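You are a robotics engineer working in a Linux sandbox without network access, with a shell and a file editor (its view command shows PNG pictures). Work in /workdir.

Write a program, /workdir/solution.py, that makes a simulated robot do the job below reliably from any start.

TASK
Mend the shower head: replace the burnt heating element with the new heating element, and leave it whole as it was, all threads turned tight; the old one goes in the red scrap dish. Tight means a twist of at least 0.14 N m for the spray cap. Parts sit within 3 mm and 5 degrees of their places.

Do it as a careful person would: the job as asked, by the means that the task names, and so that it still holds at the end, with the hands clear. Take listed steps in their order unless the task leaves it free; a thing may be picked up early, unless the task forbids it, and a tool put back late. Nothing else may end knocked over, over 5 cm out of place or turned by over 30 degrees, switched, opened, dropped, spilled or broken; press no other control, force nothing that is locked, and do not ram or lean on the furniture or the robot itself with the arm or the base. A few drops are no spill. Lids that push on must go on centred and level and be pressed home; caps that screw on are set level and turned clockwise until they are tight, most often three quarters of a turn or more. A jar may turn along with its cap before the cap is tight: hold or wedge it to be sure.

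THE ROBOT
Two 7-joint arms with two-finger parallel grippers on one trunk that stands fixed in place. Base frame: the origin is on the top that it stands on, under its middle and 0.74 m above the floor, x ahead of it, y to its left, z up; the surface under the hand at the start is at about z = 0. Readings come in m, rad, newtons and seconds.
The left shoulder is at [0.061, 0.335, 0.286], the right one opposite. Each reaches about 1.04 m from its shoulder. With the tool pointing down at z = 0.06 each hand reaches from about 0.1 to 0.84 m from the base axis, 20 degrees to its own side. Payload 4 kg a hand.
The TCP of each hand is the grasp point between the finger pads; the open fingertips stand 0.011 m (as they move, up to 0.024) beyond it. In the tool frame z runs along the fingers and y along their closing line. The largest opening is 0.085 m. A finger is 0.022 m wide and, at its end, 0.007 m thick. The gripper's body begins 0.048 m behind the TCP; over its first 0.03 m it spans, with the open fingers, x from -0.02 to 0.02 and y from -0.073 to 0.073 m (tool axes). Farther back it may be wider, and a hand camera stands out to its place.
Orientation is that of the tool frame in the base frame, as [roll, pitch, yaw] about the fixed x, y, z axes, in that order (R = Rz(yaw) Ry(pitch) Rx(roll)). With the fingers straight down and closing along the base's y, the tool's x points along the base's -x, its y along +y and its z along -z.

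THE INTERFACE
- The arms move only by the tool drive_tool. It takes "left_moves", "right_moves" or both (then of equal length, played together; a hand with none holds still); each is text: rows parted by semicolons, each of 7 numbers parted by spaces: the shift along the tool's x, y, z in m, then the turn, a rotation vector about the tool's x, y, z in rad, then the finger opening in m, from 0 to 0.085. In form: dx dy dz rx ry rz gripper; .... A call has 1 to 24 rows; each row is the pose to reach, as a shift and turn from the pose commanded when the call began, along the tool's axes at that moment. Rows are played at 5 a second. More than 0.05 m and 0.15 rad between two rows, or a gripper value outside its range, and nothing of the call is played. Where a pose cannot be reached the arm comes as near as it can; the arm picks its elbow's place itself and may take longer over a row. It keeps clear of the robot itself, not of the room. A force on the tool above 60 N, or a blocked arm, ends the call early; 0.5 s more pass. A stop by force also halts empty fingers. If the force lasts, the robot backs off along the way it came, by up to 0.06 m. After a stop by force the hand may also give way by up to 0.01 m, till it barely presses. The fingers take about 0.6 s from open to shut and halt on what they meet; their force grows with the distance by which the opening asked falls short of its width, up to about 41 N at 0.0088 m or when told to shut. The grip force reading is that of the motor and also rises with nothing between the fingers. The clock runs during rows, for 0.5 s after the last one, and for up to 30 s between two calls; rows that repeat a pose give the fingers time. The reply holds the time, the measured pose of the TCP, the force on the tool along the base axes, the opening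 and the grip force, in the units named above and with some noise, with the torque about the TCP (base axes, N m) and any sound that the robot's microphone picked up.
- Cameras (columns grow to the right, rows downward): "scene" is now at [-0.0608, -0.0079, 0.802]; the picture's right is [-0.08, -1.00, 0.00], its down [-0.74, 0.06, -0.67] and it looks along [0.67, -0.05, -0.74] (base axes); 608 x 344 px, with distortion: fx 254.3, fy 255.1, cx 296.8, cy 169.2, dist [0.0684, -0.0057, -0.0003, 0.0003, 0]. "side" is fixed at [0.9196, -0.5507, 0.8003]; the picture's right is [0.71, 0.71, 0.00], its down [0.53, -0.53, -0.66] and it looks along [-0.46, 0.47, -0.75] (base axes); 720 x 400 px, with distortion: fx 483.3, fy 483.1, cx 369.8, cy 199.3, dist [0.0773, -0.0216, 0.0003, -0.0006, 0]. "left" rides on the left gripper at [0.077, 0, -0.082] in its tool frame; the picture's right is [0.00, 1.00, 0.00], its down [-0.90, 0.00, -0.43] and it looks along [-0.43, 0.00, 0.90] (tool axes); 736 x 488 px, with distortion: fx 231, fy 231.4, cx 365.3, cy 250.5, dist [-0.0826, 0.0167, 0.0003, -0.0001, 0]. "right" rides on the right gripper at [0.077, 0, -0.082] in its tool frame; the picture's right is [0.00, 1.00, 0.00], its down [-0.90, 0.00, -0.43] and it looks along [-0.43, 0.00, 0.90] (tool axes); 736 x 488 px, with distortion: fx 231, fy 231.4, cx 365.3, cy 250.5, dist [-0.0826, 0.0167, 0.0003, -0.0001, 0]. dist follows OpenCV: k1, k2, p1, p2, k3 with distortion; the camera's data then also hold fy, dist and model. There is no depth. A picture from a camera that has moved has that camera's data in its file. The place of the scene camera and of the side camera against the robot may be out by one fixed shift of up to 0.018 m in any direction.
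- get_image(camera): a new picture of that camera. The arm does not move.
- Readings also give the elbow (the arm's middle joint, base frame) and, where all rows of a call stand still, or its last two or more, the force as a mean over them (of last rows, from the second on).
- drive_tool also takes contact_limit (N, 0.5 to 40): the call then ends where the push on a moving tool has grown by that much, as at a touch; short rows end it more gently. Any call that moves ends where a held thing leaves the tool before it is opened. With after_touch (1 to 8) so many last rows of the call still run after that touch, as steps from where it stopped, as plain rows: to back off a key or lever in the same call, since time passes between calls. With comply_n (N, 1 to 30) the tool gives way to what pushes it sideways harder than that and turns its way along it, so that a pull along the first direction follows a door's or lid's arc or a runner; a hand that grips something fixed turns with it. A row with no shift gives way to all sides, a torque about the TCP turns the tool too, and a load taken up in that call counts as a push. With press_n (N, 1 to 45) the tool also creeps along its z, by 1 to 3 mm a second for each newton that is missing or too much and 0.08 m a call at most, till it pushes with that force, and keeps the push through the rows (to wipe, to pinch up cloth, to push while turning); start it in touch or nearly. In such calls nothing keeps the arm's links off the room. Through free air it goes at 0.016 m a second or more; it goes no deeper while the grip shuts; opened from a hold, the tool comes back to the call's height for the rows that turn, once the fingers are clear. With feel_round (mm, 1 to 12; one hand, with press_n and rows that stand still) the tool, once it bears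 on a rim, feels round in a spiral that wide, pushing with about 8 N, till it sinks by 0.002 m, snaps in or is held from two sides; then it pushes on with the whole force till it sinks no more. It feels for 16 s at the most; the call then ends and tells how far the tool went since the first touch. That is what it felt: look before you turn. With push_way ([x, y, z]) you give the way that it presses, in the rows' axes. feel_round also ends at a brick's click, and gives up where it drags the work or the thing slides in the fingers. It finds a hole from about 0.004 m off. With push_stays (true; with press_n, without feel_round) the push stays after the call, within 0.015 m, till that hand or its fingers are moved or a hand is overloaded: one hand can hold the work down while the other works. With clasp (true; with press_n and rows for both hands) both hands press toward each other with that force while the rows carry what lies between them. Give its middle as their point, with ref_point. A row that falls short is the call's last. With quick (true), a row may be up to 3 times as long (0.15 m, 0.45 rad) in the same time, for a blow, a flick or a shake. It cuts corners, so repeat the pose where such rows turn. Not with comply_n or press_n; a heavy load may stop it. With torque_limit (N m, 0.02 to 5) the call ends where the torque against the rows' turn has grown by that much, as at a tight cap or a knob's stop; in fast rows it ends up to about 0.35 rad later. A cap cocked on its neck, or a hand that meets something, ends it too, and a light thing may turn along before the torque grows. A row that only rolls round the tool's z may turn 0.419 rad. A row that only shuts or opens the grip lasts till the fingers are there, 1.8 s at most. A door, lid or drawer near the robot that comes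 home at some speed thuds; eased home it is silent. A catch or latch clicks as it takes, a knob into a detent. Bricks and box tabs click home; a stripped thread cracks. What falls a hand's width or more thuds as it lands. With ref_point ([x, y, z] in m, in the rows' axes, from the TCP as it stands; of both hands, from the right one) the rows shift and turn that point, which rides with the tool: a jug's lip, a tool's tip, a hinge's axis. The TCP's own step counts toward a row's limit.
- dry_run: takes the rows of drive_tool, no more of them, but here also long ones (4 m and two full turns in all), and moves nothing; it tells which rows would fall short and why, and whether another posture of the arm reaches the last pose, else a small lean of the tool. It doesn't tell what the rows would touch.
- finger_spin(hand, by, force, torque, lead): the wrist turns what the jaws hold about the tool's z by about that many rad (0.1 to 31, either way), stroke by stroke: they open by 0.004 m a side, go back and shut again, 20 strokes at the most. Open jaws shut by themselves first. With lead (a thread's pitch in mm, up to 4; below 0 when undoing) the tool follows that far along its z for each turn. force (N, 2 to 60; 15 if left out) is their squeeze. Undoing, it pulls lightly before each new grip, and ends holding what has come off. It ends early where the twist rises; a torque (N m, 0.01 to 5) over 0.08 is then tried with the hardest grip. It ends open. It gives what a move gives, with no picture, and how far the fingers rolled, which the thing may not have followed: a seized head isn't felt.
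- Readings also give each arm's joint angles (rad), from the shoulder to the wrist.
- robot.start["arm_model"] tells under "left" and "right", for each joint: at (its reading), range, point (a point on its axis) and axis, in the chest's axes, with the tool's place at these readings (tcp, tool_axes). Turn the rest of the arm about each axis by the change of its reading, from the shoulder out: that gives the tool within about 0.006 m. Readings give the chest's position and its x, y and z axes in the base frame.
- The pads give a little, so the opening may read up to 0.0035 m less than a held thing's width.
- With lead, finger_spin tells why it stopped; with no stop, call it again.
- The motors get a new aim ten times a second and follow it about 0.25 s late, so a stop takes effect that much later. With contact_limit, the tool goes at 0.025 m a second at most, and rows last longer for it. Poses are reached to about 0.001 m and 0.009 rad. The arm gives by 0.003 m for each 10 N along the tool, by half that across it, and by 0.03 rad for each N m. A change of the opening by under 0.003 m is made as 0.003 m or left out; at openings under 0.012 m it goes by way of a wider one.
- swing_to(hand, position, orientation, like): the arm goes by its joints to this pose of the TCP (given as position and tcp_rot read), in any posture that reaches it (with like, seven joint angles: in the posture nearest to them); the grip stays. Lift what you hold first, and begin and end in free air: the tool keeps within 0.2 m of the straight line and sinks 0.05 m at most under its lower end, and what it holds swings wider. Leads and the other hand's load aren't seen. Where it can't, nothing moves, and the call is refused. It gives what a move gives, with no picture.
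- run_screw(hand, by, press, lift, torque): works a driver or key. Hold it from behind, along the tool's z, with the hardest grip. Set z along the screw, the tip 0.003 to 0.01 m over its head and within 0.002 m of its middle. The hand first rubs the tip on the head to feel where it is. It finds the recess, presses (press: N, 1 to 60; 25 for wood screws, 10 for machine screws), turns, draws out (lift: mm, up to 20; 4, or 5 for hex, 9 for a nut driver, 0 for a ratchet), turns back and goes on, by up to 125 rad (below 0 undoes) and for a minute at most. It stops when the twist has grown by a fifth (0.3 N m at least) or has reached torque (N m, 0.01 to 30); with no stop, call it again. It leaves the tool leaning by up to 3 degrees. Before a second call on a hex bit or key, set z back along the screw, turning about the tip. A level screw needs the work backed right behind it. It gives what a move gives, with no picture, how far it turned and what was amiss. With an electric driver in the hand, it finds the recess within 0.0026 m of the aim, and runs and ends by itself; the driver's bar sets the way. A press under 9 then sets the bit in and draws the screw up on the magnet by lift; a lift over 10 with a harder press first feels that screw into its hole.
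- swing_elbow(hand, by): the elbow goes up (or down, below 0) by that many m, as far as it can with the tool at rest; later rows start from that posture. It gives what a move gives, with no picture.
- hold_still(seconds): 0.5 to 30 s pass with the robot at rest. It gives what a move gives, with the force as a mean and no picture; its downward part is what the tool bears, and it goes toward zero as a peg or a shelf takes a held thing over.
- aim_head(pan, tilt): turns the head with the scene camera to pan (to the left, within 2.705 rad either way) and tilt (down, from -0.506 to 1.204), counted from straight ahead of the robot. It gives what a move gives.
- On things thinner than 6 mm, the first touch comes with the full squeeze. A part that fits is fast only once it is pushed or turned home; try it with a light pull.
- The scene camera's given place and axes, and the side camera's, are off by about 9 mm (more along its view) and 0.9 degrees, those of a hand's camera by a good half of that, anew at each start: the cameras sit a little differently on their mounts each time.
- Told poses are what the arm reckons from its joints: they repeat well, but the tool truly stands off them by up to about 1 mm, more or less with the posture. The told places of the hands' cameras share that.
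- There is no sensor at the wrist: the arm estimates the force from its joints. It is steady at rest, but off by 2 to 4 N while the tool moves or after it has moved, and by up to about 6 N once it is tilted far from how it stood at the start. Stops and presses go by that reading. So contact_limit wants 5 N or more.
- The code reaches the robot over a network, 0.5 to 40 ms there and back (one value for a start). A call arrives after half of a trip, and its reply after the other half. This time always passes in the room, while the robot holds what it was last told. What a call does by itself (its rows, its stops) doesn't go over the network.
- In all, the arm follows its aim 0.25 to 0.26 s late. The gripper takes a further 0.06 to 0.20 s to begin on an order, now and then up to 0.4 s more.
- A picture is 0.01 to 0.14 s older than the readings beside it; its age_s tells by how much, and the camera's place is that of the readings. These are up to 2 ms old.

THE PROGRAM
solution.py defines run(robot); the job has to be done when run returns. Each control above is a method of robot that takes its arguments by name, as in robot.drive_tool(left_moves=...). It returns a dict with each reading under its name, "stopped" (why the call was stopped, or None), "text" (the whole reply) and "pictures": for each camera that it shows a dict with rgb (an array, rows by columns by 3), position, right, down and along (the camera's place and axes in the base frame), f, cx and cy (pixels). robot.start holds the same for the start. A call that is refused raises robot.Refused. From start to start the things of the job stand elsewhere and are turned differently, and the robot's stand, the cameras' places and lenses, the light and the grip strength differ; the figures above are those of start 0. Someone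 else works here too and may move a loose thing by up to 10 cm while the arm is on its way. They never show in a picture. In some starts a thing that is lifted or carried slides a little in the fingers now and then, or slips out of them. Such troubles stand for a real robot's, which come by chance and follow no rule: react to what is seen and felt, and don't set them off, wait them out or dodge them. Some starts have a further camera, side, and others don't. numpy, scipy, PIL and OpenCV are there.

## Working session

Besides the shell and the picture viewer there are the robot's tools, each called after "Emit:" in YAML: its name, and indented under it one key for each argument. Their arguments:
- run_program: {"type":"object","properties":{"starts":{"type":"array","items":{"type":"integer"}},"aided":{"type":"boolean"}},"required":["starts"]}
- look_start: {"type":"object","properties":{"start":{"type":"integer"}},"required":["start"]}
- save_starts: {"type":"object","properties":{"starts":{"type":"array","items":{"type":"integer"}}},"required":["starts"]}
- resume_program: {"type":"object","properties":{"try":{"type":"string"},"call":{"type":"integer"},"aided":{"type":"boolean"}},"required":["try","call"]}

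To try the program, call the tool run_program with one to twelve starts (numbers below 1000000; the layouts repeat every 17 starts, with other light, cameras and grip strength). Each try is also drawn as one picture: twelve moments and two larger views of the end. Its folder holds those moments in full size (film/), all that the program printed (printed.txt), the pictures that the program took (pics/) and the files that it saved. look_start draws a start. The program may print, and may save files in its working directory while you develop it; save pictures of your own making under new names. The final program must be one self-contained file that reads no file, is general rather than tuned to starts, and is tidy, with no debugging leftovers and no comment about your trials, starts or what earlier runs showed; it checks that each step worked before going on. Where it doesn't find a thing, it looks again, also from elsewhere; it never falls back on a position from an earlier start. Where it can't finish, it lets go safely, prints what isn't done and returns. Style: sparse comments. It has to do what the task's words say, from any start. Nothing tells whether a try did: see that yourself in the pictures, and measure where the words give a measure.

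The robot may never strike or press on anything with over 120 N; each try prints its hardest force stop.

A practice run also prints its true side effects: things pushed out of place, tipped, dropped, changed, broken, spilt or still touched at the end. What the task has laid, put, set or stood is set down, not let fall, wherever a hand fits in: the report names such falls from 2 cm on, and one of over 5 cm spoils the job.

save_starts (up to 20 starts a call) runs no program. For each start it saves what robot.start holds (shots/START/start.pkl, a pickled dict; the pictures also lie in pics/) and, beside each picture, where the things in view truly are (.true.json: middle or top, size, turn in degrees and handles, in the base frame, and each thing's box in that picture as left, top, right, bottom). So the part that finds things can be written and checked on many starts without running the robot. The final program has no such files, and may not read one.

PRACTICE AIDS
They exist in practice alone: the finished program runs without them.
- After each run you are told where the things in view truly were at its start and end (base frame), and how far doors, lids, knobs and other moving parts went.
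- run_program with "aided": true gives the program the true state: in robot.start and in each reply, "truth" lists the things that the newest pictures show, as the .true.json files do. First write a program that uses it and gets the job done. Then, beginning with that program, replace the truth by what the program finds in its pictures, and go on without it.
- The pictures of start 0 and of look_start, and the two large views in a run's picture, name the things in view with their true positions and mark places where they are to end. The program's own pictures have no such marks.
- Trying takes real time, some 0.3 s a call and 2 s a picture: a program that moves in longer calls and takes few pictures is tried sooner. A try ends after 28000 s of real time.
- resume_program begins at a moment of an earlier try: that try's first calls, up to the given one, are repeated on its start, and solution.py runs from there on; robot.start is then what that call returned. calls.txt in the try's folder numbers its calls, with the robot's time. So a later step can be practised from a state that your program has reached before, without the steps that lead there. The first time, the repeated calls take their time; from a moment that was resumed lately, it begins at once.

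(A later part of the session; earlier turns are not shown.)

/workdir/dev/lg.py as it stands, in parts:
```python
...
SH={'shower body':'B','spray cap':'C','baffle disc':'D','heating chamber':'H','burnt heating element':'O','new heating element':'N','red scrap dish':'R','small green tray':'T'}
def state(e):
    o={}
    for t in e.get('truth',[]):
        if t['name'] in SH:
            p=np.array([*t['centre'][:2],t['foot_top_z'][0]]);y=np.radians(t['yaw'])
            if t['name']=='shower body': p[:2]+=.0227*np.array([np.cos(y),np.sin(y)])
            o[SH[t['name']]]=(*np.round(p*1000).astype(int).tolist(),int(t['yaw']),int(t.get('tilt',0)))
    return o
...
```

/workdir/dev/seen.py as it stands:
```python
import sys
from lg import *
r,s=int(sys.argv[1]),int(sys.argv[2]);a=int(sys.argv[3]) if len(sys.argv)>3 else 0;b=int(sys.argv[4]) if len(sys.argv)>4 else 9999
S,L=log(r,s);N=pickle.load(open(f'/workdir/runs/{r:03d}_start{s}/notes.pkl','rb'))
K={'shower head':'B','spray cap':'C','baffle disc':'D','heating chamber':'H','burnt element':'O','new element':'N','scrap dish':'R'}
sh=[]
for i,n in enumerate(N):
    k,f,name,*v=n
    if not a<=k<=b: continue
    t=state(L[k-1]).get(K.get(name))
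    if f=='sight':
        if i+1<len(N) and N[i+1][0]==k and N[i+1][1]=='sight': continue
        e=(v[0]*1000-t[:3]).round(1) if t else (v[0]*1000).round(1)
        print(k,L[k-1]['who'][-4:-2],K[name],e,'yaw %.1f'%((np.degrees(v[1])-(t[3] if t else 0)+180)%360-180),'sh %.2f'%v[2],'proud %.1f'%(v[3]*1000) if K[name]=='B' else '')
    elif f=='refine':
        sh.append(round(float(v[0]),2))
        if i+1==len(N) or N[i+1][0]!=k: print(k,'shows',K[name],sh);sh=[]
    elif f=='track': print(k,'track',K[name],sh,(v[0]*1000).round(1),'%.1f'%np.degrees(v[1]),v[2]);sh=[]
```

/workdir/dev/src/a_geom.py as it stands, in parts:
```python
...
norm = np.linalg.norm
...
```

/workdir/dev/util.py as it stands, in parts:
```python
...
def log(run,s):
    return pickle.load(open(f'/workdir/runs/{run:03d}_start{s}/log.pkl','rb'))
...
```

Emit:
run_program:
  starts: [111,123,124,125,126,127,128,129,130,131]
  aided: true

```text
start 111: the program ran to its end; ended at 655 s after 398 calls; force stops 0; side effects: none; picture: runs/038_start111/film.png
truly, at the start (base frame, m): shower body middle [0.663, -0.21, 0.033], turned 1.0 degrees; new heating element middle [0.879, -0.189, 0.026], turned -7.0 degrees; spray cap middle [0.685, -0.21, 0.084], turned 1.0 degrees; shower scrap top [0.427, -0.2, 0.004], turned 3.0 degrees; shower leaflet middle [0.661, 0.126, 0.133], turned -10.0 degrees; red scrap dish middle [0.427, -0.2, 0.013], turned 3.0 degrees
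truly, at the end (base frame, m): shower body middle [0.661, -0.21, 0.033], turned 0.0 degrees; new heating element middle [0.684, -0.211, 0.058], turned 0.0 degrees; spray cap middle [0.684, -0.211, 0.084], turned 0.0 degrees; burnt heating element middle [0.429, -0.199, 0.026], turned 22.0 degrees; shower scrap top [0.427, -0.2, 0.004], turned 3.0 degrees
The new element is in, the shower head is shut tight and the burnt element is in the dish.
cpu 48

start 123: the program ran to its end; ended at 667 s after 405 calls; force stops 0; side effects: none; picture: runs/038_start123/film.png
truly, at the start (base frame, m): shower body middle [0.611, -0.252, 0.033], turned -39.0 degrees; new heating element middle [0.872, -0.235, 0.026], turned 29.0 degrees; spray cap middle [0.629, -0.266, 0.084], turned -39.0 degrees; shower scrap top [0.428, -0.21, 0.004], turned 8.0 degrees; red scrap dish middle [0.428, -0.21, 0.013], turned 8.0 degrees; shower leaflet middle [0.672, 0.142, 0.133], turned -8.0 degrees
truly, at the end (base frame, m): shower body middle [0.611, -0.251, 0.033], turned -38.0 degrees; new heating element middle [0.629, -0.265, 0.058], turned -38.0 degrees; spray cap middle [0.629, -0.265, 0.084], turned -39.0 degrees; burnt heating element middle [0.43, -0.21, 0.026], turned 22.0 degrees; shower scrap top [0.428, -0.21, 0.004], turned 8.0 degrees
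   > 307 unload/bear_down/order stopped in row 4 (right hand): the held thing left the tool; the commanded pose is now the measured one
The new element is in, the shower head is shut tight and the burnt element is in the dish.
cpu 44

start 124: the program ran to its end; ended at 584 s after 377 calls; force stops 0; side effects: none; picture: runs/038_start124/film.png
truly, at the start (base frame, m): shower body middle [0.539, -0.006, 0.033], turned 37.0 degrees; new heating element middle [0.694, 0.208, 0.026], turned 47.0 degrees; spray cap middle [0.557, 0.008, 0.084], turned 37.0 degrees; shower scrap top [0.354, -0.084, 0.004], turned 54.0 degrees; shower leaflet middle [0.328, 0.284, 0.133], turned 46.0 degrees; red scrap dish middle [0.354, -0.084, 0.013], turned 54.0 degrees; small green tray middle [0.694, 0.208, 0.006], turned 47.0 degrees
truly, at the end (base frame, m): shower body middle [0.539, -0.007, 0.033], turned 37.0 degrees; new heating element middle [0.557, 0.007, 0.058], turned 37.0 degrees; spray cap middle [0.557, 0.007, 0.084], turned 36.0 degrees; burnt heating element middle [0.357, -0.084, 0.026], turned 0.0 degrees; shower scrap top [0.354, -0.084, 0.004], turned 54.0 degrees
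truly, parts that move: syrup box flap turns from 0 (shut) to 150 (open) degrees: 4 at the start, 4 to 4 on the way, 4 at the end
The new element is in, the shower head is shut tight and the burnt element is in the dish.
cpu 23

start 125: the program ran to its end; ended at 664 s after 403 calls; force stops 0; side effects: none; picture: runs/038_start125/film.png
truly, at the start (base frame, m): shower body middle [0.639, -0.153, 0.033], turned -9.0 degrees; new heating element middle [0.88, -0.184, 0.026], turned 11.0 degrees; spray cap middle [0.661, -0.156, 0.084], turned -9.0 degrees; shower scrap top [0.446, -0.186, 0.004], turned -6.0 degrees; shower leaflet middle [0.682, 0.169, 0.133], turned 8.0 degrees; red scrap dish middle [0.446, -0.186, 0.013], turned -6.0 degrees
truly, at the end (base frame, m): shower body middle [0.639, -0.153, 0.033], turned -9.0 degrees; new heating element middle [0.661, -0.157, 0.058], turned -9.0 degrees; spray cap middle [0.661, -0.157, 0.084], turned -11.0 degrees; burnt heating element middle [0.446, -0.188, 0.026], turned -90.0 degrees; shower scrap top [0.446, -0.186, 0.004], turned -6.0 degrees
   > 302 unload/bear_down/order stopped in row 2 (right hand): the held thing left the tool; the commanded pose is now the measured one
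The new element is in, the shower head is shut tight and the burnt element is in the dish.
cpu 61

start 126: the program ran to its end; ended at 652 s after 398 calls; force stops 0; side effects: none; picture: runs/038_start126/film.png
truly, at the start (base frame, m): shower body middle [0.325, 0.27, 0.033], turned 123.0 degrees; new heating element middle [0.203, 0.498, 0.026], turned 64.0 degrees; spray cap middle [0.312, 0.289, 0.084], turned 123.0 degrees; shower scrap top [0.207, 0.074, 0.004], turned 93.0 degrees; red scrap dish middle [0.207, 0.074, 0.013], turned 93.0 degrees; small green tray middle [0.203, 0.498, 0.006], turned 64.0 degrees; yellow t-shirt middle [0.138, 0.75, 0.022], its own corners (two of the hem, then the upper outer ends) [[0.189, 0.773, 0.003], [0.134, 0.744, 0.002], [0.106, 0.812, 0.001], [0.182, 0.635, 0.002]], the middle of its top edge [0.093, 0.715, 0.002], 22% lying open
truly, at the end (base frame, m): shower body middle [0.325, 0.27, 0.033], turned 122.0 degrees; new heating element middle [0.313, 0.289, 0.058], turned 122.0 degrees; spray cap middle [0.313, 0.289, 0.084], turned 122.0 degrees; burnt heating element middle [0.206, 0.076, 0.026], turned 112.0 degrees; shower scrap top [0.207, 0.074, 0.004], turned 93.0 degrees
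  T@65 fetch/take/approach/choose
Trouble: the right hand has no room to get there.
The new element is in, the shower head is shut tight and the burnt element is in the dish.
cpu 23

start 127: the program ran to its end; ended at 850 s after 506 calls; force stops 0; side effects: none; picture: runs/038_start127/film.png
truly, at the start (base frame, m): shower body middle [0.616, -0.266, 0.033], turned -40.0 degrees; new heating element middle [0.829, -0.216, 0.026], turned 9.0 degrees; spray cap middle [0.634, -0.281, 0.084], turned -40.0 degrees; shower scrap top [0.426, -0.194, 0.004], turned 4.0 degrees; red scrap dish middle [0.426, -0.194, 0.013], turned 4.0 degrees; shower leaflet middle [0.654, 0.193, 0.133], turned 18.0 degrees
truly, at the end (base frame, m): shower body middle [0.616, -0.266, 0.033], turned -41.0 degrees; new heating element middle [0.633, -0.281, 0.058], turned -41.0 degrees; spray cap middle [0.633, -0.281, 0.084], turned -48.0 degrees; burnt heating element middle [0.426, -0.191, 0.026], turned 67.0 degrees; shower scrap top [0.426, -0.194, 0.004], turned 4.0 degrees
REFUSED swing_to swing_to was refused (it found no way there; nothing moved)
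  T@398 mount
Trouble: the spray cap does not sit right.
The new element is in, the shower head is shut tight and the burnt element is in the dish.
cpu 53

start 128: the program ran to its end; ended at 696 s after 432 calls; force stops 0; side effects: none; picture: runs/038_start128/film.png
truly, at the start (base frame, m): shower body middle [0.663, -0.21, 0.033], turned 1.0 degrees; new heating element middle [0.879, -0.189, 0.026], turned -7.0 degrees; spray cap middle [0.685, -0.21, 0.084], turned 1.0 degrees; shower scrap top [0.427, -0.2, 0.004], turned 3.0 degrees; shower leaflet middle [0.661, 0.126, 0.133], turned -10.0 degrees; red scrap dish middle [0.427, -0.2, 0.013], turned 3.0 degrees
truly, at the end (base frame, m): shower body middle [0.663, -0.21, 0.033], turned 1.0 degrees; new heating element middle [0.686, -0.209, 0.058], turned 1.0 degrees; spray cap middle [0.686, -0.209, 0.084], turned -4.0 degrees; burnt heating element middle [0.429, -0.197, 0.026], turned 45.0 degrees; shower scrap top [0.427, -0.2, 0.004], turned 3.0 degrees
truly, parts that move: kitchen light switch slides from 0 (shut) to 4 (open) mm: -0 at the start, -0 to -0 on the way, -0 at the end
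REFUSED swing_to swing_to was refused (it found no way there; nothing moved)
   > 315 unload/bear_down/order stopped in row 4 (right hand): the held thing left the tool; the commanded pose is now the measured one
The new element is in, the shower head is shut tight and the burnt element is in the dish.
cpu 40

start 129: the program ran to its end; ended at 734 s after 417 calls; force stops 0; side effects: none; picture: runs/038_start129/film.png
truly, at the start (base frame, m): shower body middle [0.318, -0.266, 0.033], turned -31.0 degrees; new heating element middle [0.558, -0.183, 0.026], turned -34.0 degrees; spray cap middle [0.338, -0.278, 0.084], turned -31.0 degrees; shower scrap top [0.124, -0.164, 0.004], turned 18.0 degrees; shower leaflet middle [0.356, 0.159, 0.133], turned 16.0 degrees; small green tray middle [0.558, -0.183, 0.006], turned -34.0 degrees; yellow t-shirt middle [0.8, -0.088, 0.022], its own corners (two of the hem, then the upper outer ends) [[0.823, -0.139, 0.003], [0.794, -0.084, 0.002], [0.862, -0.056, 0.001], [0.685, -0.132, 0.002]], the middle of its top edge [0.765, -0.043, 0.002], 22% lying open
truly, at the end (base frame, m): shower body middle [0.32, -0.267, 0.033], turned -19.0 degrees; new heating element middle [0.342, -0.275, 0.058], turned -19.0 degrees; spray cap middle [0.342, -0.275, 0.089], turned 152.0 degrees; burnt heating element middle [0.126, -0.162, 0.026], turned 45.0 degrees; shower scrap top [0.124, -0.164, 0.004], turned 18.0 degrees; guava middle [0.511, 0.736, 0.395], turned -90.0 degrees
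truly, parts that move: kitchen light switch slides from 0 (shut) to 4 (open) mm: -0 at the start, -0 to -0 on the way, -0 at the end
   > 276 insert/move/order stopped in row 3 (right hand): the held thing left the tool; the commanded pose is now the measured one
  T@276 mount/insert/move/order
Trouble: the spray cap slipped out.
  T@304 recover/approach/search
Trouble: the shower head is not in sight.
  T@332 recover/approach/search
Trouble: the shower head is not in sight.
  T@360 recover/approach/search
Trouble: the shower head is not in sight.
  T@388 recover/approach/search
Trouble: the shower head is not in sight.
  T@416 let_go/recover/approach/search
Stopped because the shower head is not in sight. Not done: put in the spray cap; put the shower head back; clear the hands
cpu 40

start 130: the program ran to its end; ended at 677 s after 406 calls; force stops 0; side effects: none; picture: runs/038_start130/film.png
truly, at the start (base frame, m): shower body middle [0.636, -0.151, 0.033], turned -29.0 degrees; new heating element middle [0.855, -0.295, 0.026], turned 15.0 degrees; spray cap middle [0.656, -0.162, 0.084], turned -29.0 degrees; shower scrap top [0.442, -0.223, 0.004], turned -21.0 degrees; shower leaflet middle [0.669, 0.138, 0.133], turned -17.0 degrees; red scrap dish middle [0.442, -0.223, 0.013], turned -21.0 degrees
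truly, at the end (base frame, m): shower body middle [0.635, -0.15, 0.033], turned -29.0 degrees; new heating element middle [0.655, -0.161, 0.058], turned -29.0 degrees; spray cap middle [0.655, -0.161, 0.084], turned -29.0 degrees; burnt heating element middle [0.443, -0.224, 0.026], turned -45.0 degrees; shower scrap top [0.442, -0.223, 0.004], turned -21.0 degrees
The new element is in, the shower head is shut tight and the burnt element is in the dish.
cpu 52

start 131: the program ran to its end; ended at 675 s after 421 calls; force stops 0; side effects: none; picture: runs/038_start131/film.png
truly, at the start (base frame, m): shower body middle [0.616, -0.155, 0.033], turned 5.0 degrees; new heating element middle [0.816, -0.164, 0.026], turned -4.0 degrees; spray cap middle [0.639, -0.153, 0.084], turned 5.0 degrees; shower scrap top [0.422, -0.22, 0.004], turned -1.0 degrees; red scrap dish middle [0.422, -0.22, 0.013], turned -1.0 degrees; shower leaflet middle [0.695, 0.164, 0.133], turned -2.0 degrees
truly, at the end (base frame, m): shower body middle [0.616, -0.154, 0.033], turned 5.0 degrees; new heating element middle [0.638, -0.152, 0.058], turned 5.0 degrees; spray cap middle [0.638, -0.152, 0.084], turned 1.0 degrees; burnt heating element middle [0.424, -0.221, 0.026], turned -23.0 degrees; shower scrap top [0.422, -0.22, 0.004], turned -1.0 degrees
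truly, parts that move: kitchen light switch slides from 0 (shut) to 4 (open) mm: -0 at the start, -0 to -0 on the way, -0 at the end
The new element is in, the shower head is shut tight and the burnt element is in the dish.
cpu 53
```

```bash
cd /workdir/dev; python seen.py 38 127 | grep -E "proud" | grep -vE "hold_down|insert" | cut -c1-110 | head -22; python lg.py 38 127 394 398 | cut -c1-140; python seen.py 38 126 46 80 | cut -c1-110; python lg.py 38 129 268 280 | cut -c1-140; python events.py 35 | cut -c1-140
```

```text
36 ['calibrate', 'approach'] B [-0.7  2.1  0. ] yaw -1.5 sh 2.00 proud -5.6
47 ['calibrate'] B [0.8 0.7 0. ] yaw -0.6 sh 1.92 proud 0.3
50 ['take', 'approach'] B [0.9 1.  0. ] yaw -0.6 sh 2.04 proud 0.5
66 ['bring_near', 'watch_body'] B [-0.2  0.4  0. ] yaw -0.8 sh 1.98 proud -0.7
91 ['seize_cap', 'approach'] B [-0.3 -0.3  0. ] yaw 0.1 sh 1.96 proud 1.4
101 ['screw', 'watch_body'] B [-1.2 -0.5  0. ] yaw 0.5 sh 1.26 proud 1.4
109 ['seize_cap', 'approach'] B [ 0.1 -0.3  0. ] yaw 0.6 sh 1.96 proud 4.4
119 ['screw', 'watch_body'] B [0.8 1.  0. ] yaw -0.3 sh 1.32 proud 5.3
130 ['take', 'approach'] B [0.4 0.3 0. ] yaw -0.3 sh 0.58 proud 5.3
268 ['mount', 'watch_body'] B [-0.7  0.5  0. ] yaw 0.5 sh 0.71 proud 5.3
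300 ['mount', 'watch_body'] B [0.5 0.8 0. ] yaw 0.2 sh 0.62 proud 5.3
318 ['mount', 'watch_body'] B [0.  0.4 0. ] yaw -0.4 sh 0.62 proud 5.3
342 ['mount', 'watch_body'] B [-0.1 -0.   0. ] yaw -0.4 sh 0.62 proud 5.3
373 ['seize_cap', 'approach'] B [-0.4  0.   0. ] yaw -0.5 sh 1.94 proud 3.2
383 ['screw', 'watch_body'] B [-0.5 -0.1  0. ] yaw 0.1 sh 1.24 proud 1.8
385 ['screw', 'watch_body'] B [-0.2 -0.2  0. ] yaw 0.1 sh 1.26 proud 1.5
387 ['screw', 'watch_body'] B [-1.   0.5  0. ] yaw 0.9 sh 1.26 proud 1.0
389 ['screw', 'watch_body'] B [-0.9  0.8  0. ] yaw 0.6 sh 1.26 proud 0.9
391 ['screw', 'watch_body'] B [-0.6  0.6  0. ] yaw -0.2 sh 1.30 proud 1.0
398 ['mount', 'watch_body'] B [0.8 0.4 0. ] yaw 0.3 sh 2.02 proud 1.5
404 ['seize_cap', 'approach'] B [-0.5  0.2  0. ] yaw 0.3 sh 2.02 proud 0.7
411 ['screw', 'watch_body'] B [-0.4  0.6  0. ] yaw 0.8 sh 1.26 proud 1.1
394 642 unload/bear_down/order r 555.8 -287.4 118.1 y-138 w43.2 F3,-0,8 T0.23  
395 644 unload/bear_down/order r 555.6 -287.3 118.1 y-138 w43.2 F3,-0,3 T0.15  
396 645 release/grip/order r 553.8 -287.3 115.7 y-138 w61.9 F2,-1,-2   B(556,-287,0,29,0) N(556,-287,36,29,0) C(556,-287,56,27,0)
397 646 release/move/order r 553.8 -286.7 161.9 y-138 w61.9 F1,-0,1   
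398 646 watch_body/look/look r 553.8 -286.7 161.9 y-138 w61.9 F1,-0,1   
46 ['calibrate'] B [-0.9  0.5  0. ] yaw -0.4 sh 1.94 proud 0.0
49 ['take', 'approach'] B [-0.9  0.4  0. ] yaw -0.1 sh 2.04 proud 0.6
57 track B [] [  0.3   0.  118.1] -0.2 
62 ['bring_near', 'watch_body'] B [-0.1 -0.8  0. ] yaw -0.1 sh 2.02 proud 0.2
65 ['take', 'approach'] N [-0.1  0.1  0. ] yaw 0.1 sh 0.63 
72 ['calibrate', 'approach'] B [-5.4 -3.4  0. ] yaw 1.3 sh 1.92 proud -6.9
74 ['fetch', 'calibrate'] C [-5.3 -2.7 -6.4] yaw -83.0 sh 2.06 
76 ['fetch', 'calibrate'] C [-0.7  5.9 -6.3] yaw -83.0 sh 2.04 
78 ['fetch', 'calibrate'] C [ 4.3 -2.4 -6.1] yaw -83.0 sh 2.14 
80 ['fetch', 'calibrate'] C [-5.4 -2.4 -6. ] yaw -83.0 sh 2.16 
268 449 settle/move/order r 270.4 -75.3 62.1 y0 w62.4 F0,-0,2   
269 450 settle/move/order r 269.9 -74.5 61.8 y0 w62.4 F0,-1,1   
270 450 settle/move/order r 270.1 -74.4 61.9 y0 w62.4 F0,-1,1   
271 452 close_on/grip/order r 270.1 -74.5 62.0 y0 w43.6 F0,-0,1   
272 454 take/move/order r 270.2 -74.8 97.3 y0 w43.6 F0,-1,-0   C(270,-75,25,-164,1)
273 455 go/swing/order r 258.5 -177.0 192.2 y-22 w43.6 F1,-1,-0   C(259,-177,120,174,0)
274 456 go/swing/order r 275.7 -227.7 183.0 y-36 w43.2 F2,-0,1   C(274,-226,108,157,1)
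275 456 approach/look/look r 275.7 -227.7 183.0 y-36 w43.2 F2,-0,1   
276 458 insert/move/order r 342.0 -277.9 193.4 y-37 w17.2 F1,-1,0  STOP B(341,-274,0,-19,0) D(342,-275,84,-21,0) N(342,-275,36,-19,0) C(342,
277 460 withdraw/grip/order r 341.8 -277.9 193.1 y-37 w34.7 F1,-1,1   
278 461 withdraw/grip/order l 179.9 637.9 600.1 y69 w85.1 F1,-1,-0   
279 464 go/swing/order r 332.3 -246.1 158.5 y-75 w34.7 F1,-1,0   
280 464 approach/look/look r 332.3 -246.1 158.5 y-75 w34.7 F1,-1,0   
035_start111
   80 fetch/swing/order SLIDE N [2.8 1.5 1.7 0.4 5. ]
   81 fetch/swing/order SLIDE N [-0.1  0.3 -2.4 -0.6 -4. ]
   100 remove/twist/order SLIDE C [-1.9  0.3 -0.  -0.2  0. ]
   118 remove/twist/order SLIDE C [ 0.6 -2.3 -0.8 -0.8  0. ]
   122 remove/swing/order SLIDE C [-0.3 -1.7  1.5 -0.9  0. ]
   142 remove/move/order SLIDE D [-1.2 -1.4 -1.2  0.1  0. ]
035_start115
   62 bring_near/move/order SLIDE C [-3.9  0.1  9.5  0.1  7. ]
   64 bring_near/grip/order DROP C (481, 59, 52, -4, 7)->(485, 52, 56, -2, 0)
   79 remove/twist/order SLIDE C [ 0.1 -0.1 -2.8 -2.4  0. ]
   100 remove/swing/order SLIDE C [ 0.1  0.3  2.2 -0.5  2. ]
   103 remove/move/order SLIDE C [ 1.5 -0.6 -1.7 -0.1 -2. ]
   207 remove/move/order SLIDE R [  0.3   1.3 -12.3   0.    0. ]
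   265 mount/move/order SLIDE N [  1.5   0.9 -11.    0.5   0. ]
   350 mount/twist/order SLIDE N [ 0.2 -1.1 -0.7 99.5  0. ]
   352 mount/twist/order SLIDE N [-1.1  0.3 -3.  13.3  0. ]
   352 mount/twist/order SLIDE C [-0.7 -0.7 -2.7  1.8  0. ]
   354 mount/twist/order SLIDE N [ 0.  -0.1 -0.1 12.5  0. ]
   356 mount/twist/order SLIDE N [-0.3  0.2 -0.1 11.6  0. ]
035_start119
   95 remove/twist/order SLIDE C [-0.3  1.  -3.3 -3.9  0. ]
035_start120
   59 remove/twist/order SLIDE C [-0.1  1.  -2.7 -2.1  0. ]
   81 remove/swing/order SLIDE C [ 0.5 -1.4  1.4 -1.4  1. ]
   99 remove/swing/order SLIDE D [-0.2 -0.   2.9 -0.3  3. ]
   100 remove/swing/order SLIDE D [-1.6 -0.4 -2.4 -0.  -3. ]
   180 remove/move/order SLIDE R [ -0.   -0.2 -12.5  -0.    0. ]
   236 mount/move/order SLIDE N [  0.6  -0.4 -11.    0.    0. ]
   261 mount/swing/order SLIDE D [ 1.8  0.   0.7 -0.4  0. ]
   311 mount/twist/order SLIDE C [-0.5  1.6 -1.  -0.5  0. ]
   313 mount/twist/order SLIDE N [ 1.3 -0.5 -3.  12.7  0. ]
   313 mount/twist/order SLIDE C [ 1.2 -0.4 -2.   0.7  0. ]
   315 mount/twist/order SLIDE N [ 0.1 -0.  -0.4 12.2  0. ]
   333 mount/twist/order SLIDE N [ 1.1  0.3 -3.2 11.1  0. ]
   333 mount/twist/order SLIDE C [ 0.8  0.3 -3.2  3.1  0. ]
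   335 mount/twist/order SLIDE N [-0.6 -0.6  0.1  5.5  0. ]
035_start121
   114 remove/twist/order SLIDE C [-0.1 -0.4 -3.9 -4.2  0. ]
   134 remove/swing/order SLIDE C [-1.9  1.7  7.4  0.2  5. ]
   136 remove/swing/order SLIDE C [ 2.7 -1.  -6.4 -1.  -5. ]
035_start122
   114 remove/twist/order SLIDE C [ 0.7 -0.3 -3.1 -5.3  0. ]
   133 remove/swing/order SLIDE C [-4.4  1.3  8.   0.5  6. ]
   134 remove/swing/order SLIDE C [ 0.2  0.5 -2.9  0.2  0. ]
   135 remove/swing/order SLIDE C [ 3.  -1.7 -4.8 -0.2 -6. ]
   229 recover/move/order SLIDE H [ 2.2 -0.3  1.3  0.   4. ]
036_start111
   81 fetch/swing/order SLIDE N [1.9 1.2 1.8 0.6 4. ]
   82 fetch/swing/order SLIDE N [ 0.1  0.4 -2.6 -0.5 -3. ]
   102 remove/twist/order SLIDE C [-2.1  0.  -1.  -0.6  0. ]
   118 remove/twist/order SLIDE C [ 1.2 -2.2 -0.9 -0.5  0. ]
   122 remove/swing/order SLIDE C [-0.9 -2.2  2.  -0.8  1. ]
   142 remove/move/order SLIDE D [-0.9 -1.7  0.1  0.   1. ]
   233 remove/move/order SLIDE R [ -0.4   0.2 -12.9   0.1   0. ]
   250 mount/swing/order SLIDE N [-2.5  1.9 -0.8  0.7  1. ]
   251 mount/swing/order SLIDE N [2.8 1.  0.2 0.1 0. ]
   289 mount/move/order SLIDE N [  1.2   0.  -11.8   0.1   0. ]
   369 mount/move/order SLIDE N [ -0.1  -1.1 -12.8   0.    0. ]
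   428 mount/move/order SLIDE H [0.9 0.6 1.8 0.3 1. ]
   445 mount/swing/order SLIDE H [ 1.1 -0.5 -1.6 -0.4  0. ]
   453 mount/move/order SLIDE N [  0.8   0.2 -12.8   0.    0. ]
   530 mount/move/order SLIDE N [  1.2   0.1 -12.9   0.    0. ]
   580 mount/move/order MOVED B (548, -251, 0, 37, 0)->(545, -248, 0, 38, 0)
   605 mount/swing/order SLIDE H [ 0.3  1.2 -1.5  0.   0. ]
   610 mount/move/order SLIDE N [  1.2  -0.4 -13.4  -0.5   0. ]
036_start119
   90 remove/twist/order SLIDE C [ 0.6  0.6 -3.4 -4.3  0. ]
   177 remove/move/order SLIDE H [ 0.7  0.1  0.9 -0.2  3. ]
   222 remove/move/order SLIDE R [  1.1  -0.2 -12.    0.    0. ]
   275 mount/move/order SLIDE N [  1.8   0.8 -11.6   0.    0. ]
   341 mount/twist/order SLIDE N [ 0.2  0.3 -1.8 12.7  0. ]
   343 mount/twist/order SLIDE N [-0.  -0.6 -0.1 11.5  0. ]
   343 mount/twist/order SLIDE C [-0.4 -1.3 -1.8  1.9  0. ]
   345 mount/twist/order SLIDE N [ 0.2  0.5 -0.1 11.1  0. ]
   347 mount/twist/order SLIDE N [ 0.3 -0.  -0.1  4.5  0. ]
036_start121
   117 remove/twist/order SLIDE C [-0.3 -0.4 -2.8 -2.9  0. ]
   137 remove/swing/order SLIDE C [-2.6  2.   6.7 -0.   5. ]
   139 remove/swing/order SLIDE C [ 2.7 -1.1 -6.3  0.5 -5. ]
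   251 remove/move/order SLIDE R [  0.6  -0.1 -11.2   0.    0. ]
   301 mount/move/order SLIDE N [  0.4   0.2 -11.8   0.    0. ]
   371 mount/twist/order SLIDE N [   1.2   -1.3   -1.6 -175.2    0. ]
   373 mount/twist/order SLIDE N [-0.6  1.  -0.7 12.4  0. ]
   375 mount/twist/order SLIDE N [-0.5 -0.2 -0.3 11.7  0. ]
   377 mount/twist/order SLIDE N [ 0.4 -0.4 -0.4 11.4  0. ]
   379 mount/twist/order SLIDE N [ 0.8  0.6 -0.9  3.1  0. ]
   379 mount/twist/order SLIDE C [ 1.2 -0.5 -1.9  2.5  0. ]
036_start122
   109 remove/twist/order SLIDE C [ 0.8  0.9 -3.4 -6.1  0. ]
   125 remove/swing/order SLIDE C [-4.6  0.2  7.7  1.2  6. ]
   126 remove/swing/order SLIDE C [ 1.2  2.3 -1.6 -0.1  0. ]
   127 remove/swing/order SLIDE C [ 2.3 -2.  -5.2 -0.4 -5. ]
   255 remove/move/order SLIDE R [ -0.1  -0.1 -12.1   0.1   0. ]
   269 mount/swing/order SLIDE N [1.6 2.8 0.7 0.3 4. ]
   270 mount/swing/order SLIDE N [-1.2 -3.1 -0.7  0.5 -4. ]
   308 mount/move/order SLIDE N [ -0.6  -0.3 -10.8   0.    0. ]
   310 mount/press/order SLIDE N [ 1.9 -0.7 -1.2  0.   0. ]
   384 mount/twist/order SLIDE N [   2.1    0.    -1.7 -176.4    0. ]
   384 mount/twist/order SLIDE C [ 2.1  0.  -0.7 -0.4  0. ]
   386 mount/twist/order SLIDE N [-0.3  0.5 -0.9 12.6  0. ]
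   388 mount/twist/order SLIDE N [ 0.1 -0.  -0.5 12.7  0. ]
   390 mount/twist/order SLIDE N [-0.4  0.2 -0.6 11.3  0. ]
   392 mount/twist/order SLIDE C [-0.9 -0.2 -2.  -1.   0. ]
038_start111
   57 bring_near/move/order SLIDE C [ 1.5 -1.  -1.2 -0.2  1. ]
   77 fetch/swing/order SLIDE N [1.7 0.7 1.7 0.5 3. ]
   78 fetch/swing/order SLIDE N [ 0.4  0.4 -2.3  0.2 -3. ]
   98 remove/twist/order SLIDE C [-1.5 -0.9 -0.9  0.5  0. ]
   114 remove/twist/order SLIDE C [ 0.6 -2.4 -0.9 -0.8  0. ]
   118 remove/swing/order SLIDE C [-0.8 -1.6  2.4 -0.2  1. ]
   139 remove/move/order SLIDE D [-1.6 -1.2 -0.   0.7  0. ]
   230 remove/move/order SLIDE R [ -0.9  -0.3 -12.7   0.    0. ]
   246 mount/swing/order SLIDE N [-2.1 -2.7 -1.1  0.6  0. ]
   274 mount/move/order SLIDE N [  0.7   0.6 -13.   -0.3   0. ]
   310 mount/swing/order SLIDE D [0.6 0.7 2.  0.4 1. ]
   346 mount/twist/order SLIDE C [ 1.2  0.  -1.6  1.   0. ]
   362 mount/twist/order SLIDE C [ 0.5  4.4 -1.8  0.   0. ]
   364 mount/twist/order SLIDE N [ 0.1 -1.1 -0.5 12.6  0. ]
   366 mount/twist/order SLIDE N [ 0.6 -0.3 -0.1 12.2  0. ]
   368 mount/twist/order SLIDE N [ 0.6 -0.3 -0.2 11.4  0. ]
   368 mount/twist/order SLIDE C [ 1.3 -1.6  0.2 -0.8  0. ]
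   391 put_back/swing/order DROP N (560, -269, 69, 18, 0)->(685, -211, 70, 0, 0)
   394 put_back/move/order DROP N (684, -210, 49, 0, 0)->(684, -211, 36, 0, 0)
038_start123
   81 fetch/swing/order SLIDE N [ 3.6 -0.3  3.2  0.8 10. ]
   82 fetch/swing/order SLIDE N [ -3.9  -0.8  -2.5   0.3 -10. ]
   100 remove/twist/order SLIDE C [ 0.9  1.3 -4.4 -0.5  0. ]
   117 remove/twist/order SLIDE C [-0.9  2.  -0.2  0.2  0. ]
   121 remove/swing/order SLIDE C [-3.   1.9  6.   0.3  6. ]
   122 remove/swing/order SLIDE C [ 2.7 -1.7 -6.6  0.2 -6. ]
   231 remove/move/order SLIDE R [ -1.   -0.5 -11.7   0.    0. ]
   285 mount/move/order SLIDE N [ -0.3  -0.5 -11.5   0.5   0. ]
   368 mount/twist/order SLIDE C [ 1.9 -0.4 -1.4 -1.   0. ]
   370 mount/twist/order SLIDE N [ 0.9  0.  -1.2 12.5  0. ]
   372 mount/twist/order SLIDE N [-0.8  0.2 -0.4 12.1  0. ]
   374 mount/twist/order SLIDE N [-0.2 -0.4 -0.5  8.5  0. ]
   376 mount/twist/order SLIDE C [ 0.3 -0.1 -2.7 -1.4  0. ]
038_start124
   99 remove/swing/order SLIDE C [-2.5  0.9  5.  -0.8  4. ]
   100 remove/swing/order SLIDE C [ 2.3 -0.9 -4.6  0.3 -4. ]
   196 remove/move/order SLIDE R [ -0.2   0.2 -12.5   0.    0. ]
   251 mount/move/order SLIDE N [-1.5 -0.1 -6.3  0.   0. ]
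   252 mount/insert/order SLIDE N [ 2.5  1.2 -5.7 -0.7  0. ]
   339 mount/twist/order SLIDE N [ 0.2  0.8 -0.4 42.3  0. ]
   341 mount/twist/order SLIDE N [-0.3 -0.7 -3.8 12.6  0. ]
   341 mount/twist/order SLIDE C [-0.2  0.2 -3.2 -0.1  0. ]
   343 mount/twist/order SLIDE N [-0.   0.4 -0.5 12.5  0. ]
   345 mount/twist/order SLIDE N [-0.4  0.5 -0.  10.5  0. ]
038_start125
   82 fetch/swing/order SLIDE N [ 0.7 -0.6  1.5 -0.4  4. ]
   83 fetch/swing/order SLIDE N [-0.9  0.4 -1.6  0.3 -4. ]
   84 fetch/swing/order SLIDE N [0.3 0.1 1.8 0.1 3. ]
   103 remove/twist/order SLIDE C [ 0.6  0.2 -2.7 -1.4  0. ]
   119 remove/swing/order SLIDE C [-3.2  1.1  6.5  0.7  6. ]
   120 remove/swing/order SLIDE C [ 3.1 -1.2 -4.4  0.  -4. ]
   121 remove/move/order SLIDE C [ 0.3 -0.9 -2.1 -0.2 -2. ]
   223 remove/swing/order SLIDE O [ 0.1 -1.4  0.7  0.2  4. ]
   224 remove/swing/order SLIDE O [-0.1  1.6 -1.  -0.3 -4. ]
   227 remove/move/order SLIDE R [  0.2   0.2 -11.3   0.    0. ]
   242 mount/swing/order SLIDE N [ 0.1 -0.2  2.4  0.  -1. ]
   249 mount/move/order SLIDE N [-1.4  1.   1.1 -0.1  2. ]
   259 mount/swing/order MOVED H (571, -253, 0, -4, 0)->(517, -304, 0, -5, 0)
   278 mount/move/order SLIDE N [ 0.3 -2.   0.3 -0.1  0. ]
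   281 mount/move/order SLIDE N [ -0.5   1.7 -11.6   0.1   0. ]
   368 mount/twist/order SLIDE N [ 0.2  0.6 -0.7 12.7  0. ]
   370 mount/twist/order SLIDE N [-0.1  0.2 -0.1 12.   0. ]
   372 mount/twist/order SLIDE N [ 0.1 -0.  -0.2 12.7  0. ]
   374 mount/twist/order SLIDE C [-0.1  1.4 -1.6 -0.9  0. ]
   377 mount/bear_down/order SLIDE N [ 2.   0.2 -1.   2.7  0. ]
038_start126
   94 fetch/swing/order SLIDE N [-0.2  0.1  2.  -1.   1. ]
   111 remove/twist/order SLIDE C [-0.4  0.5 -2.5 -0.4  0. ]
   133 remove/swing/order SLIDE C [-4.8 -1.5  9.1  0.4  8. ]
   134 remove/swing/order SLIDE C [ 5.6  0.8 -8.9  0.1 -8. ]
   234 remove/move/order SLIDE R [ -1.2  -0.8 -12.7   0.1   0. ]
   253 mount/move/order SLIDE N [-1.9 -0.6 -0.2  0.3  0. ]
   287 mount/move/order SLIDE N [  1.    0.5 -11.6  -0.4   0. ]
   310 mount/swing/order SLIDE D [0.1 0.8 5.7 0.2 6. ]
   311 mount/swing/order SLIDE D [ 0.1 -1.3 -5.4 -0.1 -6. ]
   365 mount/twist/order SLIDE N [ 0.5  0.2 -3.9 12.3  0. ]
   365 mount/twist/order SLIDE C [-0.7  0.8 -3.2 -4.5  0. ]
   367 mount/twist/order SLIDE N [ 0.1  0.  -0.1 12.5  0. ]
   369 mount/twist/order SLIDE N [ 1.4 -0.4 -0.2  7.3  0. ]
038_start127
   100 remove/twist/order SLIDE C [ 0.5  0.8 -5.5 -1.9  0. ]
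   121 remove/swing/order SLIDE C [-5.6 -0.6  9.  -0.1  8. ]
   122 remove/swing/order SLIDE C [ 5.3 -0.7 -8.4 -0.3 -8. ]
   235 remove/move/order SLIDE R [  0.7  -0.7 -12.4   0.    0. ]
   281 mount/swing/order SLIDE H [ 0.4 -0.6 -0.3  7.8  0. ]
   291 mount/move/order SLIDE N [  0.8  -0.3 -11.7   0.    0. ]
   384 mount/twist/order SLIDE N [ 0.6  0.3 -1.6 12.8  0. ]
   386 mount/twist/order SLIDE N [ 0.5 -0.9 -0.4 11.1  0. ]
   388 mount/twist/order SLIDE N [-0.   0.2 -0.1 11.7  0. ]
   390 mount/twist/order SLIDE N [ 0.4  0.3 -0.1  3.   0. ]
   390 mount/twist/order SLIDE C [ 1.2  0.4 -1.7  2.5  0. ]
   410 mount/twist/order SLIDE N [  1.8   1.5  -3.4 -30.4   0. ]
   410 mount/twist/order SLIDE C [ 1.5  1.3 -3.4 -4.4  0. ]
   412 mount/twist/order SLIDE N [-1.  -1.3  2.9 40.2  0. ]
   450 mount/swing/order SLIDE C [-1.8  0.6  9.  -0.   3. ]
   452 mount/move/order SLIDE C [-1.6  0.1 -4.4  0.1 -3. ]
   456 mount/twist/order SLIDE C [ 1.8 -1.7 -0.4  0.4  1. ]
   470 mount/twist/order SLIDE N [ 0.4 -0.6 -3.5 12.8  0. ]
   470 mount/twist/order SLIDE C [-0.4 -0.3 -3.6  1.3  0. ]
   472 mount/twist/order SLIDE N [-0.2 -0.  -0.3 12.5  0. ]
   474 mount/twist/order SLIDE N [ 0.5  0.3 -0.2 12.3  0. ]
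   476 mount/twist/order SLIDE N [ 0.1 -0.2  0.   6.4  0. ]
038_start128
   80 fetch/swing/order SLIDE N [2.  0.3 2.  0.5 5. ]
   81 fetch/swing/order SLIDE N [-1.5 -0.6 -1.6 -0.7 -5. ]
   100 remove/twist/order SLIDE C [ 0.9  0.5 -2.4 -2.1  0. ]
   122 remove/swing/order SLIDE C [-2.   1.5  6.2 -0.7  5. ]
   123 remove/swing/order SLIDE C [ 2.2 -1.3 -6.  -0.6 -5. ]
   236 remove/move/order SLIDE R [ -1.3  -0.2 -11.7  -0.5   0. ]
   285 mount/move/order SLIDE N [1.4 1.5 1.4 0.  0. ]
   288 mount/move/order SLIDE N [ -0.   -1.2 -11.9   0.    0. ]
   395 mount/twist/order SLIDE N [ 0.6  0.4 -0.5 53.4  0. ]
   397 mount/twist/order SLIDE N [-1.2 -0.6 -3.2 12.5  0. ]
   397 mount/twist/order SLIDE C [-0.5 -0.1 -2.7 -2.1  0. ]
   399 mount/twist/order SLIDE N [-0.5  0.1 -0.3 11.5  0. ]
   401 mount/twist/order SLIDE N [ 0.5  0.5 -0.2 11.1  0. ]
   403 mount/twist/order SLIDE N [-0.5 -0.2 -0.1  3.4  0. ]
038_start129
   59 remove/twist/order SLIDE C [-0.  -0.1 -3.2 -3.3  0. ]
   78 remove/swing/order SLIDE C [-3.2 -0.7  5.1  0.4  4. ]
   79 remove/swing/order SLIDE C [ 2.5  0.1 -4.9 -0.4 -3. ]
   133 remove/swing/order SLIDE H [ 0.1 -0.5 -2.8 -2.6  0. ]
   169 remove/swing/order SLIDE O [ 2.1 -1.3  0.8 -0.6  3. ]
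   170 remove/swing/order SLIDE O [ 5.2  1.3  0.4  0.5 14. ]
   173 remove/move/order SLIDE R [ -4.1   0.5 -11.8   0.    0. ]
   174 remove/grip/order DROP O (131, -157, 4, 45, 17)->(126, -162, 4, 45, 0)
   225 mount/move/order SLIDE N [ 0.6  0.7 -1.7 -0.1  0. ]
   226 mount/move/order SLIDE N [  0.6   0.1 -10.7   0.1   0. ]
   272 mount/move/order SLIDE C [-0.1 -0.1 10.3 -2.   1. ]
   274 mount/swing/order SLIDE C [-2.2 -0.6  2.7 -2.3  0. ]
   276 mount/move/order DROP C (274, -226, 108, 157, 1)->(342, -275, 61, 152, 0)
038_start130
   117 remove/swing/order SLIDE C [-2.9  0.4  4.5  1.   4. ]
   118 remove/swing/order SLIDE C [ 0.6  1.5  1.9 -0.5  1. ]
   119 remove/swing/order SLIDE C [ 2.1 -2.  -5.5  0.3 -5. ]
   232 remove/move/order SLIDE R [  0.7   0.7 -11.3   0.    0. ]
   266 mount/swing/order MOVED H (241, 150, 0, -17, 0)->(169, 129, 0, -15, 0)
   289 mount/move/order SLIDE N [ -1.1   0.7 -11.9   0.5   0. ]
   292 mount/bear_down/order SLIDE N [ 1.6 -0.8 -1.8  1.1  0. ]
   358 mount/twist/order SLIDE N [  1.4   0.7  -2.7 -62.6   0. ]
   360 mount/twist/order SLIDE N [ 0.1 -0.5 -0.3 12.4  0. ]
   362 mount/twist/order SLIDE N [ 0.  -0.3 -0.2 12.6  0. ]
   378 mount/twist/order SLIDE N [ 0.1 -0.1 -3.2 10.9  0. ]
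   378 mount/twist/order SLIDE C [ 0.1 -0.1 -3.2 -0.1  0. ]
038_start131
   94 remove/twist/order SLIDE C [-0.9  0.3 -1.2 -3.3  0. ]
   115 remove/swing/order SLIDE C [-2.   0.2  5.9  0.   4. ]
   116 remove/swing/order SLIDE C [-1.7  2.1  2.  -0.3  3. ]
   117 remove/swing/order SLIDE C [ 3.5 -2.5 -7.6 -0.5 -7. ]
   234 remove/swing/order SLIDE O [ 0.2  0.3  4.7 -0.3  0. ]
   236 remove/move/order SLIDE O [-1.6 -0.4  1.   0.   3. ]
   237 remove/move/order SLIDE R [-0.1  0.6 -9.2  0.   0. ]
   285 mount/swing/order SLIDE H [-0.5 -0.2  0.1  3.1  0. ]
   291 mount/move/order SLIDE N [ -0.3  -0.2 -12.    0.    0. ]
   383 mount/twist/order SLIDE N [  -0.7   -0.4   -1.9 -123.3    0. ]
   385 mount/twist/order SLIDE N [ 0.7 -0.1 -3.1 12.8  0. ]
   385 mount/twist/order SLIDE C [-0.1 -0.5 -2.   1.5  0. ]
   387 mount/twist/order SLIDE N [-0.   0.2 -0.1 12.3  0. ]
   389 mount/twist/order SLIDE N [ 0.2  0.1 -0.1 11.5  0. ]
```

```bash
cd /workdir/dev; cat > events.py <<'EOF'
import sys,os
from lg import *
W={'C':.044,'D':.022,'H':.044,'O':.016,'N':.016};Z={'C':.0345,'D':.0215,'H':.0255,'O':.0315,'N':.0315}
def events(S,L):
    prev=state(S);held={};out=[]
    for k,e in enumerate(L,1):
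        st=state(e);w=e['who'][0][:5]+'/'+e['who'][-2]
        if 'the held thing left' in e['text'] and 'bear_down' not in e['who']: out.append(f'{k} {w} OUT')
        if not any(e[s+'_grasp_force']>20 and e[s+'_grip_width']>.005 for s in ('left','right')): held={}
        for t in e.get('truth',[]):
            n=SH.get(t['name'])
            if not n: continue
            near=False
            for side in ('left','right'):
                R=Rotation.from_euler('xyz',e[side+'_tcp_rot']).as_matrix();o=(np.array(t['centre'])-e[side+'_position'])@R
                near|=np.linalg.norm(o[:2])<.035 and o[2]<.1
                if n in W and e[side+'_grasp_force']>20 and abs(e[side+'_grip_width']-W[n])<.004 and np.linalg.norm(o[:2])<.03 and abs(o[2]-Z[n])<(.02 if n in held else .004) and 'twist' not in e['who'] and 'screw' not in e['who']:
                    if n in held and np.linalg.norm(o-held[n])>.0038: out.append(f'{k} {w} {n}{(1000*(o-held[n])).round().astype(int)}');held[n]=o
                    held.setdefault(n,o)
            if not near and n in prev and np.linalg.norm(np.array(st[n][:2])-prev[n][:2])>12 and prev[n][2]<10 and st[n][2]<10: out.append(f'{k} {w} MOVED {n}{np.array(st[n][:4])-prev[n][:4]}')
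        prev.update(st)
    return out
if __name__=='__main__':
  for d in sorted(glob.glob('/workdir/runs/*/log.pkl')):
    n=d.split('/')[3]; r=int(n[:3])
    if r<int(sys.argv[1]): continue
    E=events(*pickle.load(open(d,'rb')))
    if E: print(n,'; '.join(E[:8]))
EOF
python events.py 28 | cut -c1-260
```

```text
Traceback (most recent call last):
  File "/workdir/dev/events.py", line 27, in <module>
    E=events(*pickle.load(open(d,'rb')))
  File "/workdir/dev/events.py", line 7, in events
    st=state(e);w=e['who'][0][:5]+'/'+e['who'][-2]
                                      ~~~~~~~~^^^^
IndexError: list index out of range
```

```bash
cd /workdir/dev; sed -i "s/e\['who'\]\[-2\]/e['who'][-2:][0]/" events.py; python events.py 28 | cut -c1-260
```

```text
028_start1 123 pull/pull H[ 0 -2  5]; 295 tight/tighten C[ 0  0 -4]
028_start16 61 unscr/look C[ 1  0 -4]
028_start5 143 pull/pull H[-1 -3  5]
028_start7 79 unscr/look C[ 0  1 -4]
028_start8 100 unscr/look C[ 2  1 -3]
030_start49 271 mount/fit OUT
030_start5 74 remov/look C[ 1  1 -4]; 259 mount/fit OUT
033_start102 58 bring/move OUT
033_start104 342 mount/move OUT
033_start110 78 fetch/move N[-2  0  4]
034_start110 421 mount/twist MOVED O[ 2 17  0 12]; 421 mount/twist MOVED R[ 2 17  0 12]
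034_start111 286 mount/move N[ 2  4 -1]
034_start112 178 mount/swing MOVED C[-13 -64   0   1]
034_start115 429 recov/move C[-1  0 -4]; 454 recov/move C[ 0 -1 -4]
034_start117 254 mount/swing N[1 0 5]; 308 mount/swing MOVED D[49 63  0  0]; 347 mount/swing OUT
035_start111 84 fetch/move N[3 3 0]
036_start111 255 mount/move N[ 1  3 -1]; 339 mount/move OUT; 580 mount/move OUT
038_start111 80 fetch/move N[ 3  2 -1]; 250 mount/move N[-2 -3 -1]
038_start125 259 mount/swing MOVED H[-54 -51   0  -1]
038_start127 450 mount/swing C[-2  0  4]
038_start129 272 mount/move C[ 0  0 10]; 276 mount/move OUT
038_start130 266 mount/swing MOVED H[-72 -21   0   2]
038_start131 234 remov/swing O[0 0 6]
```

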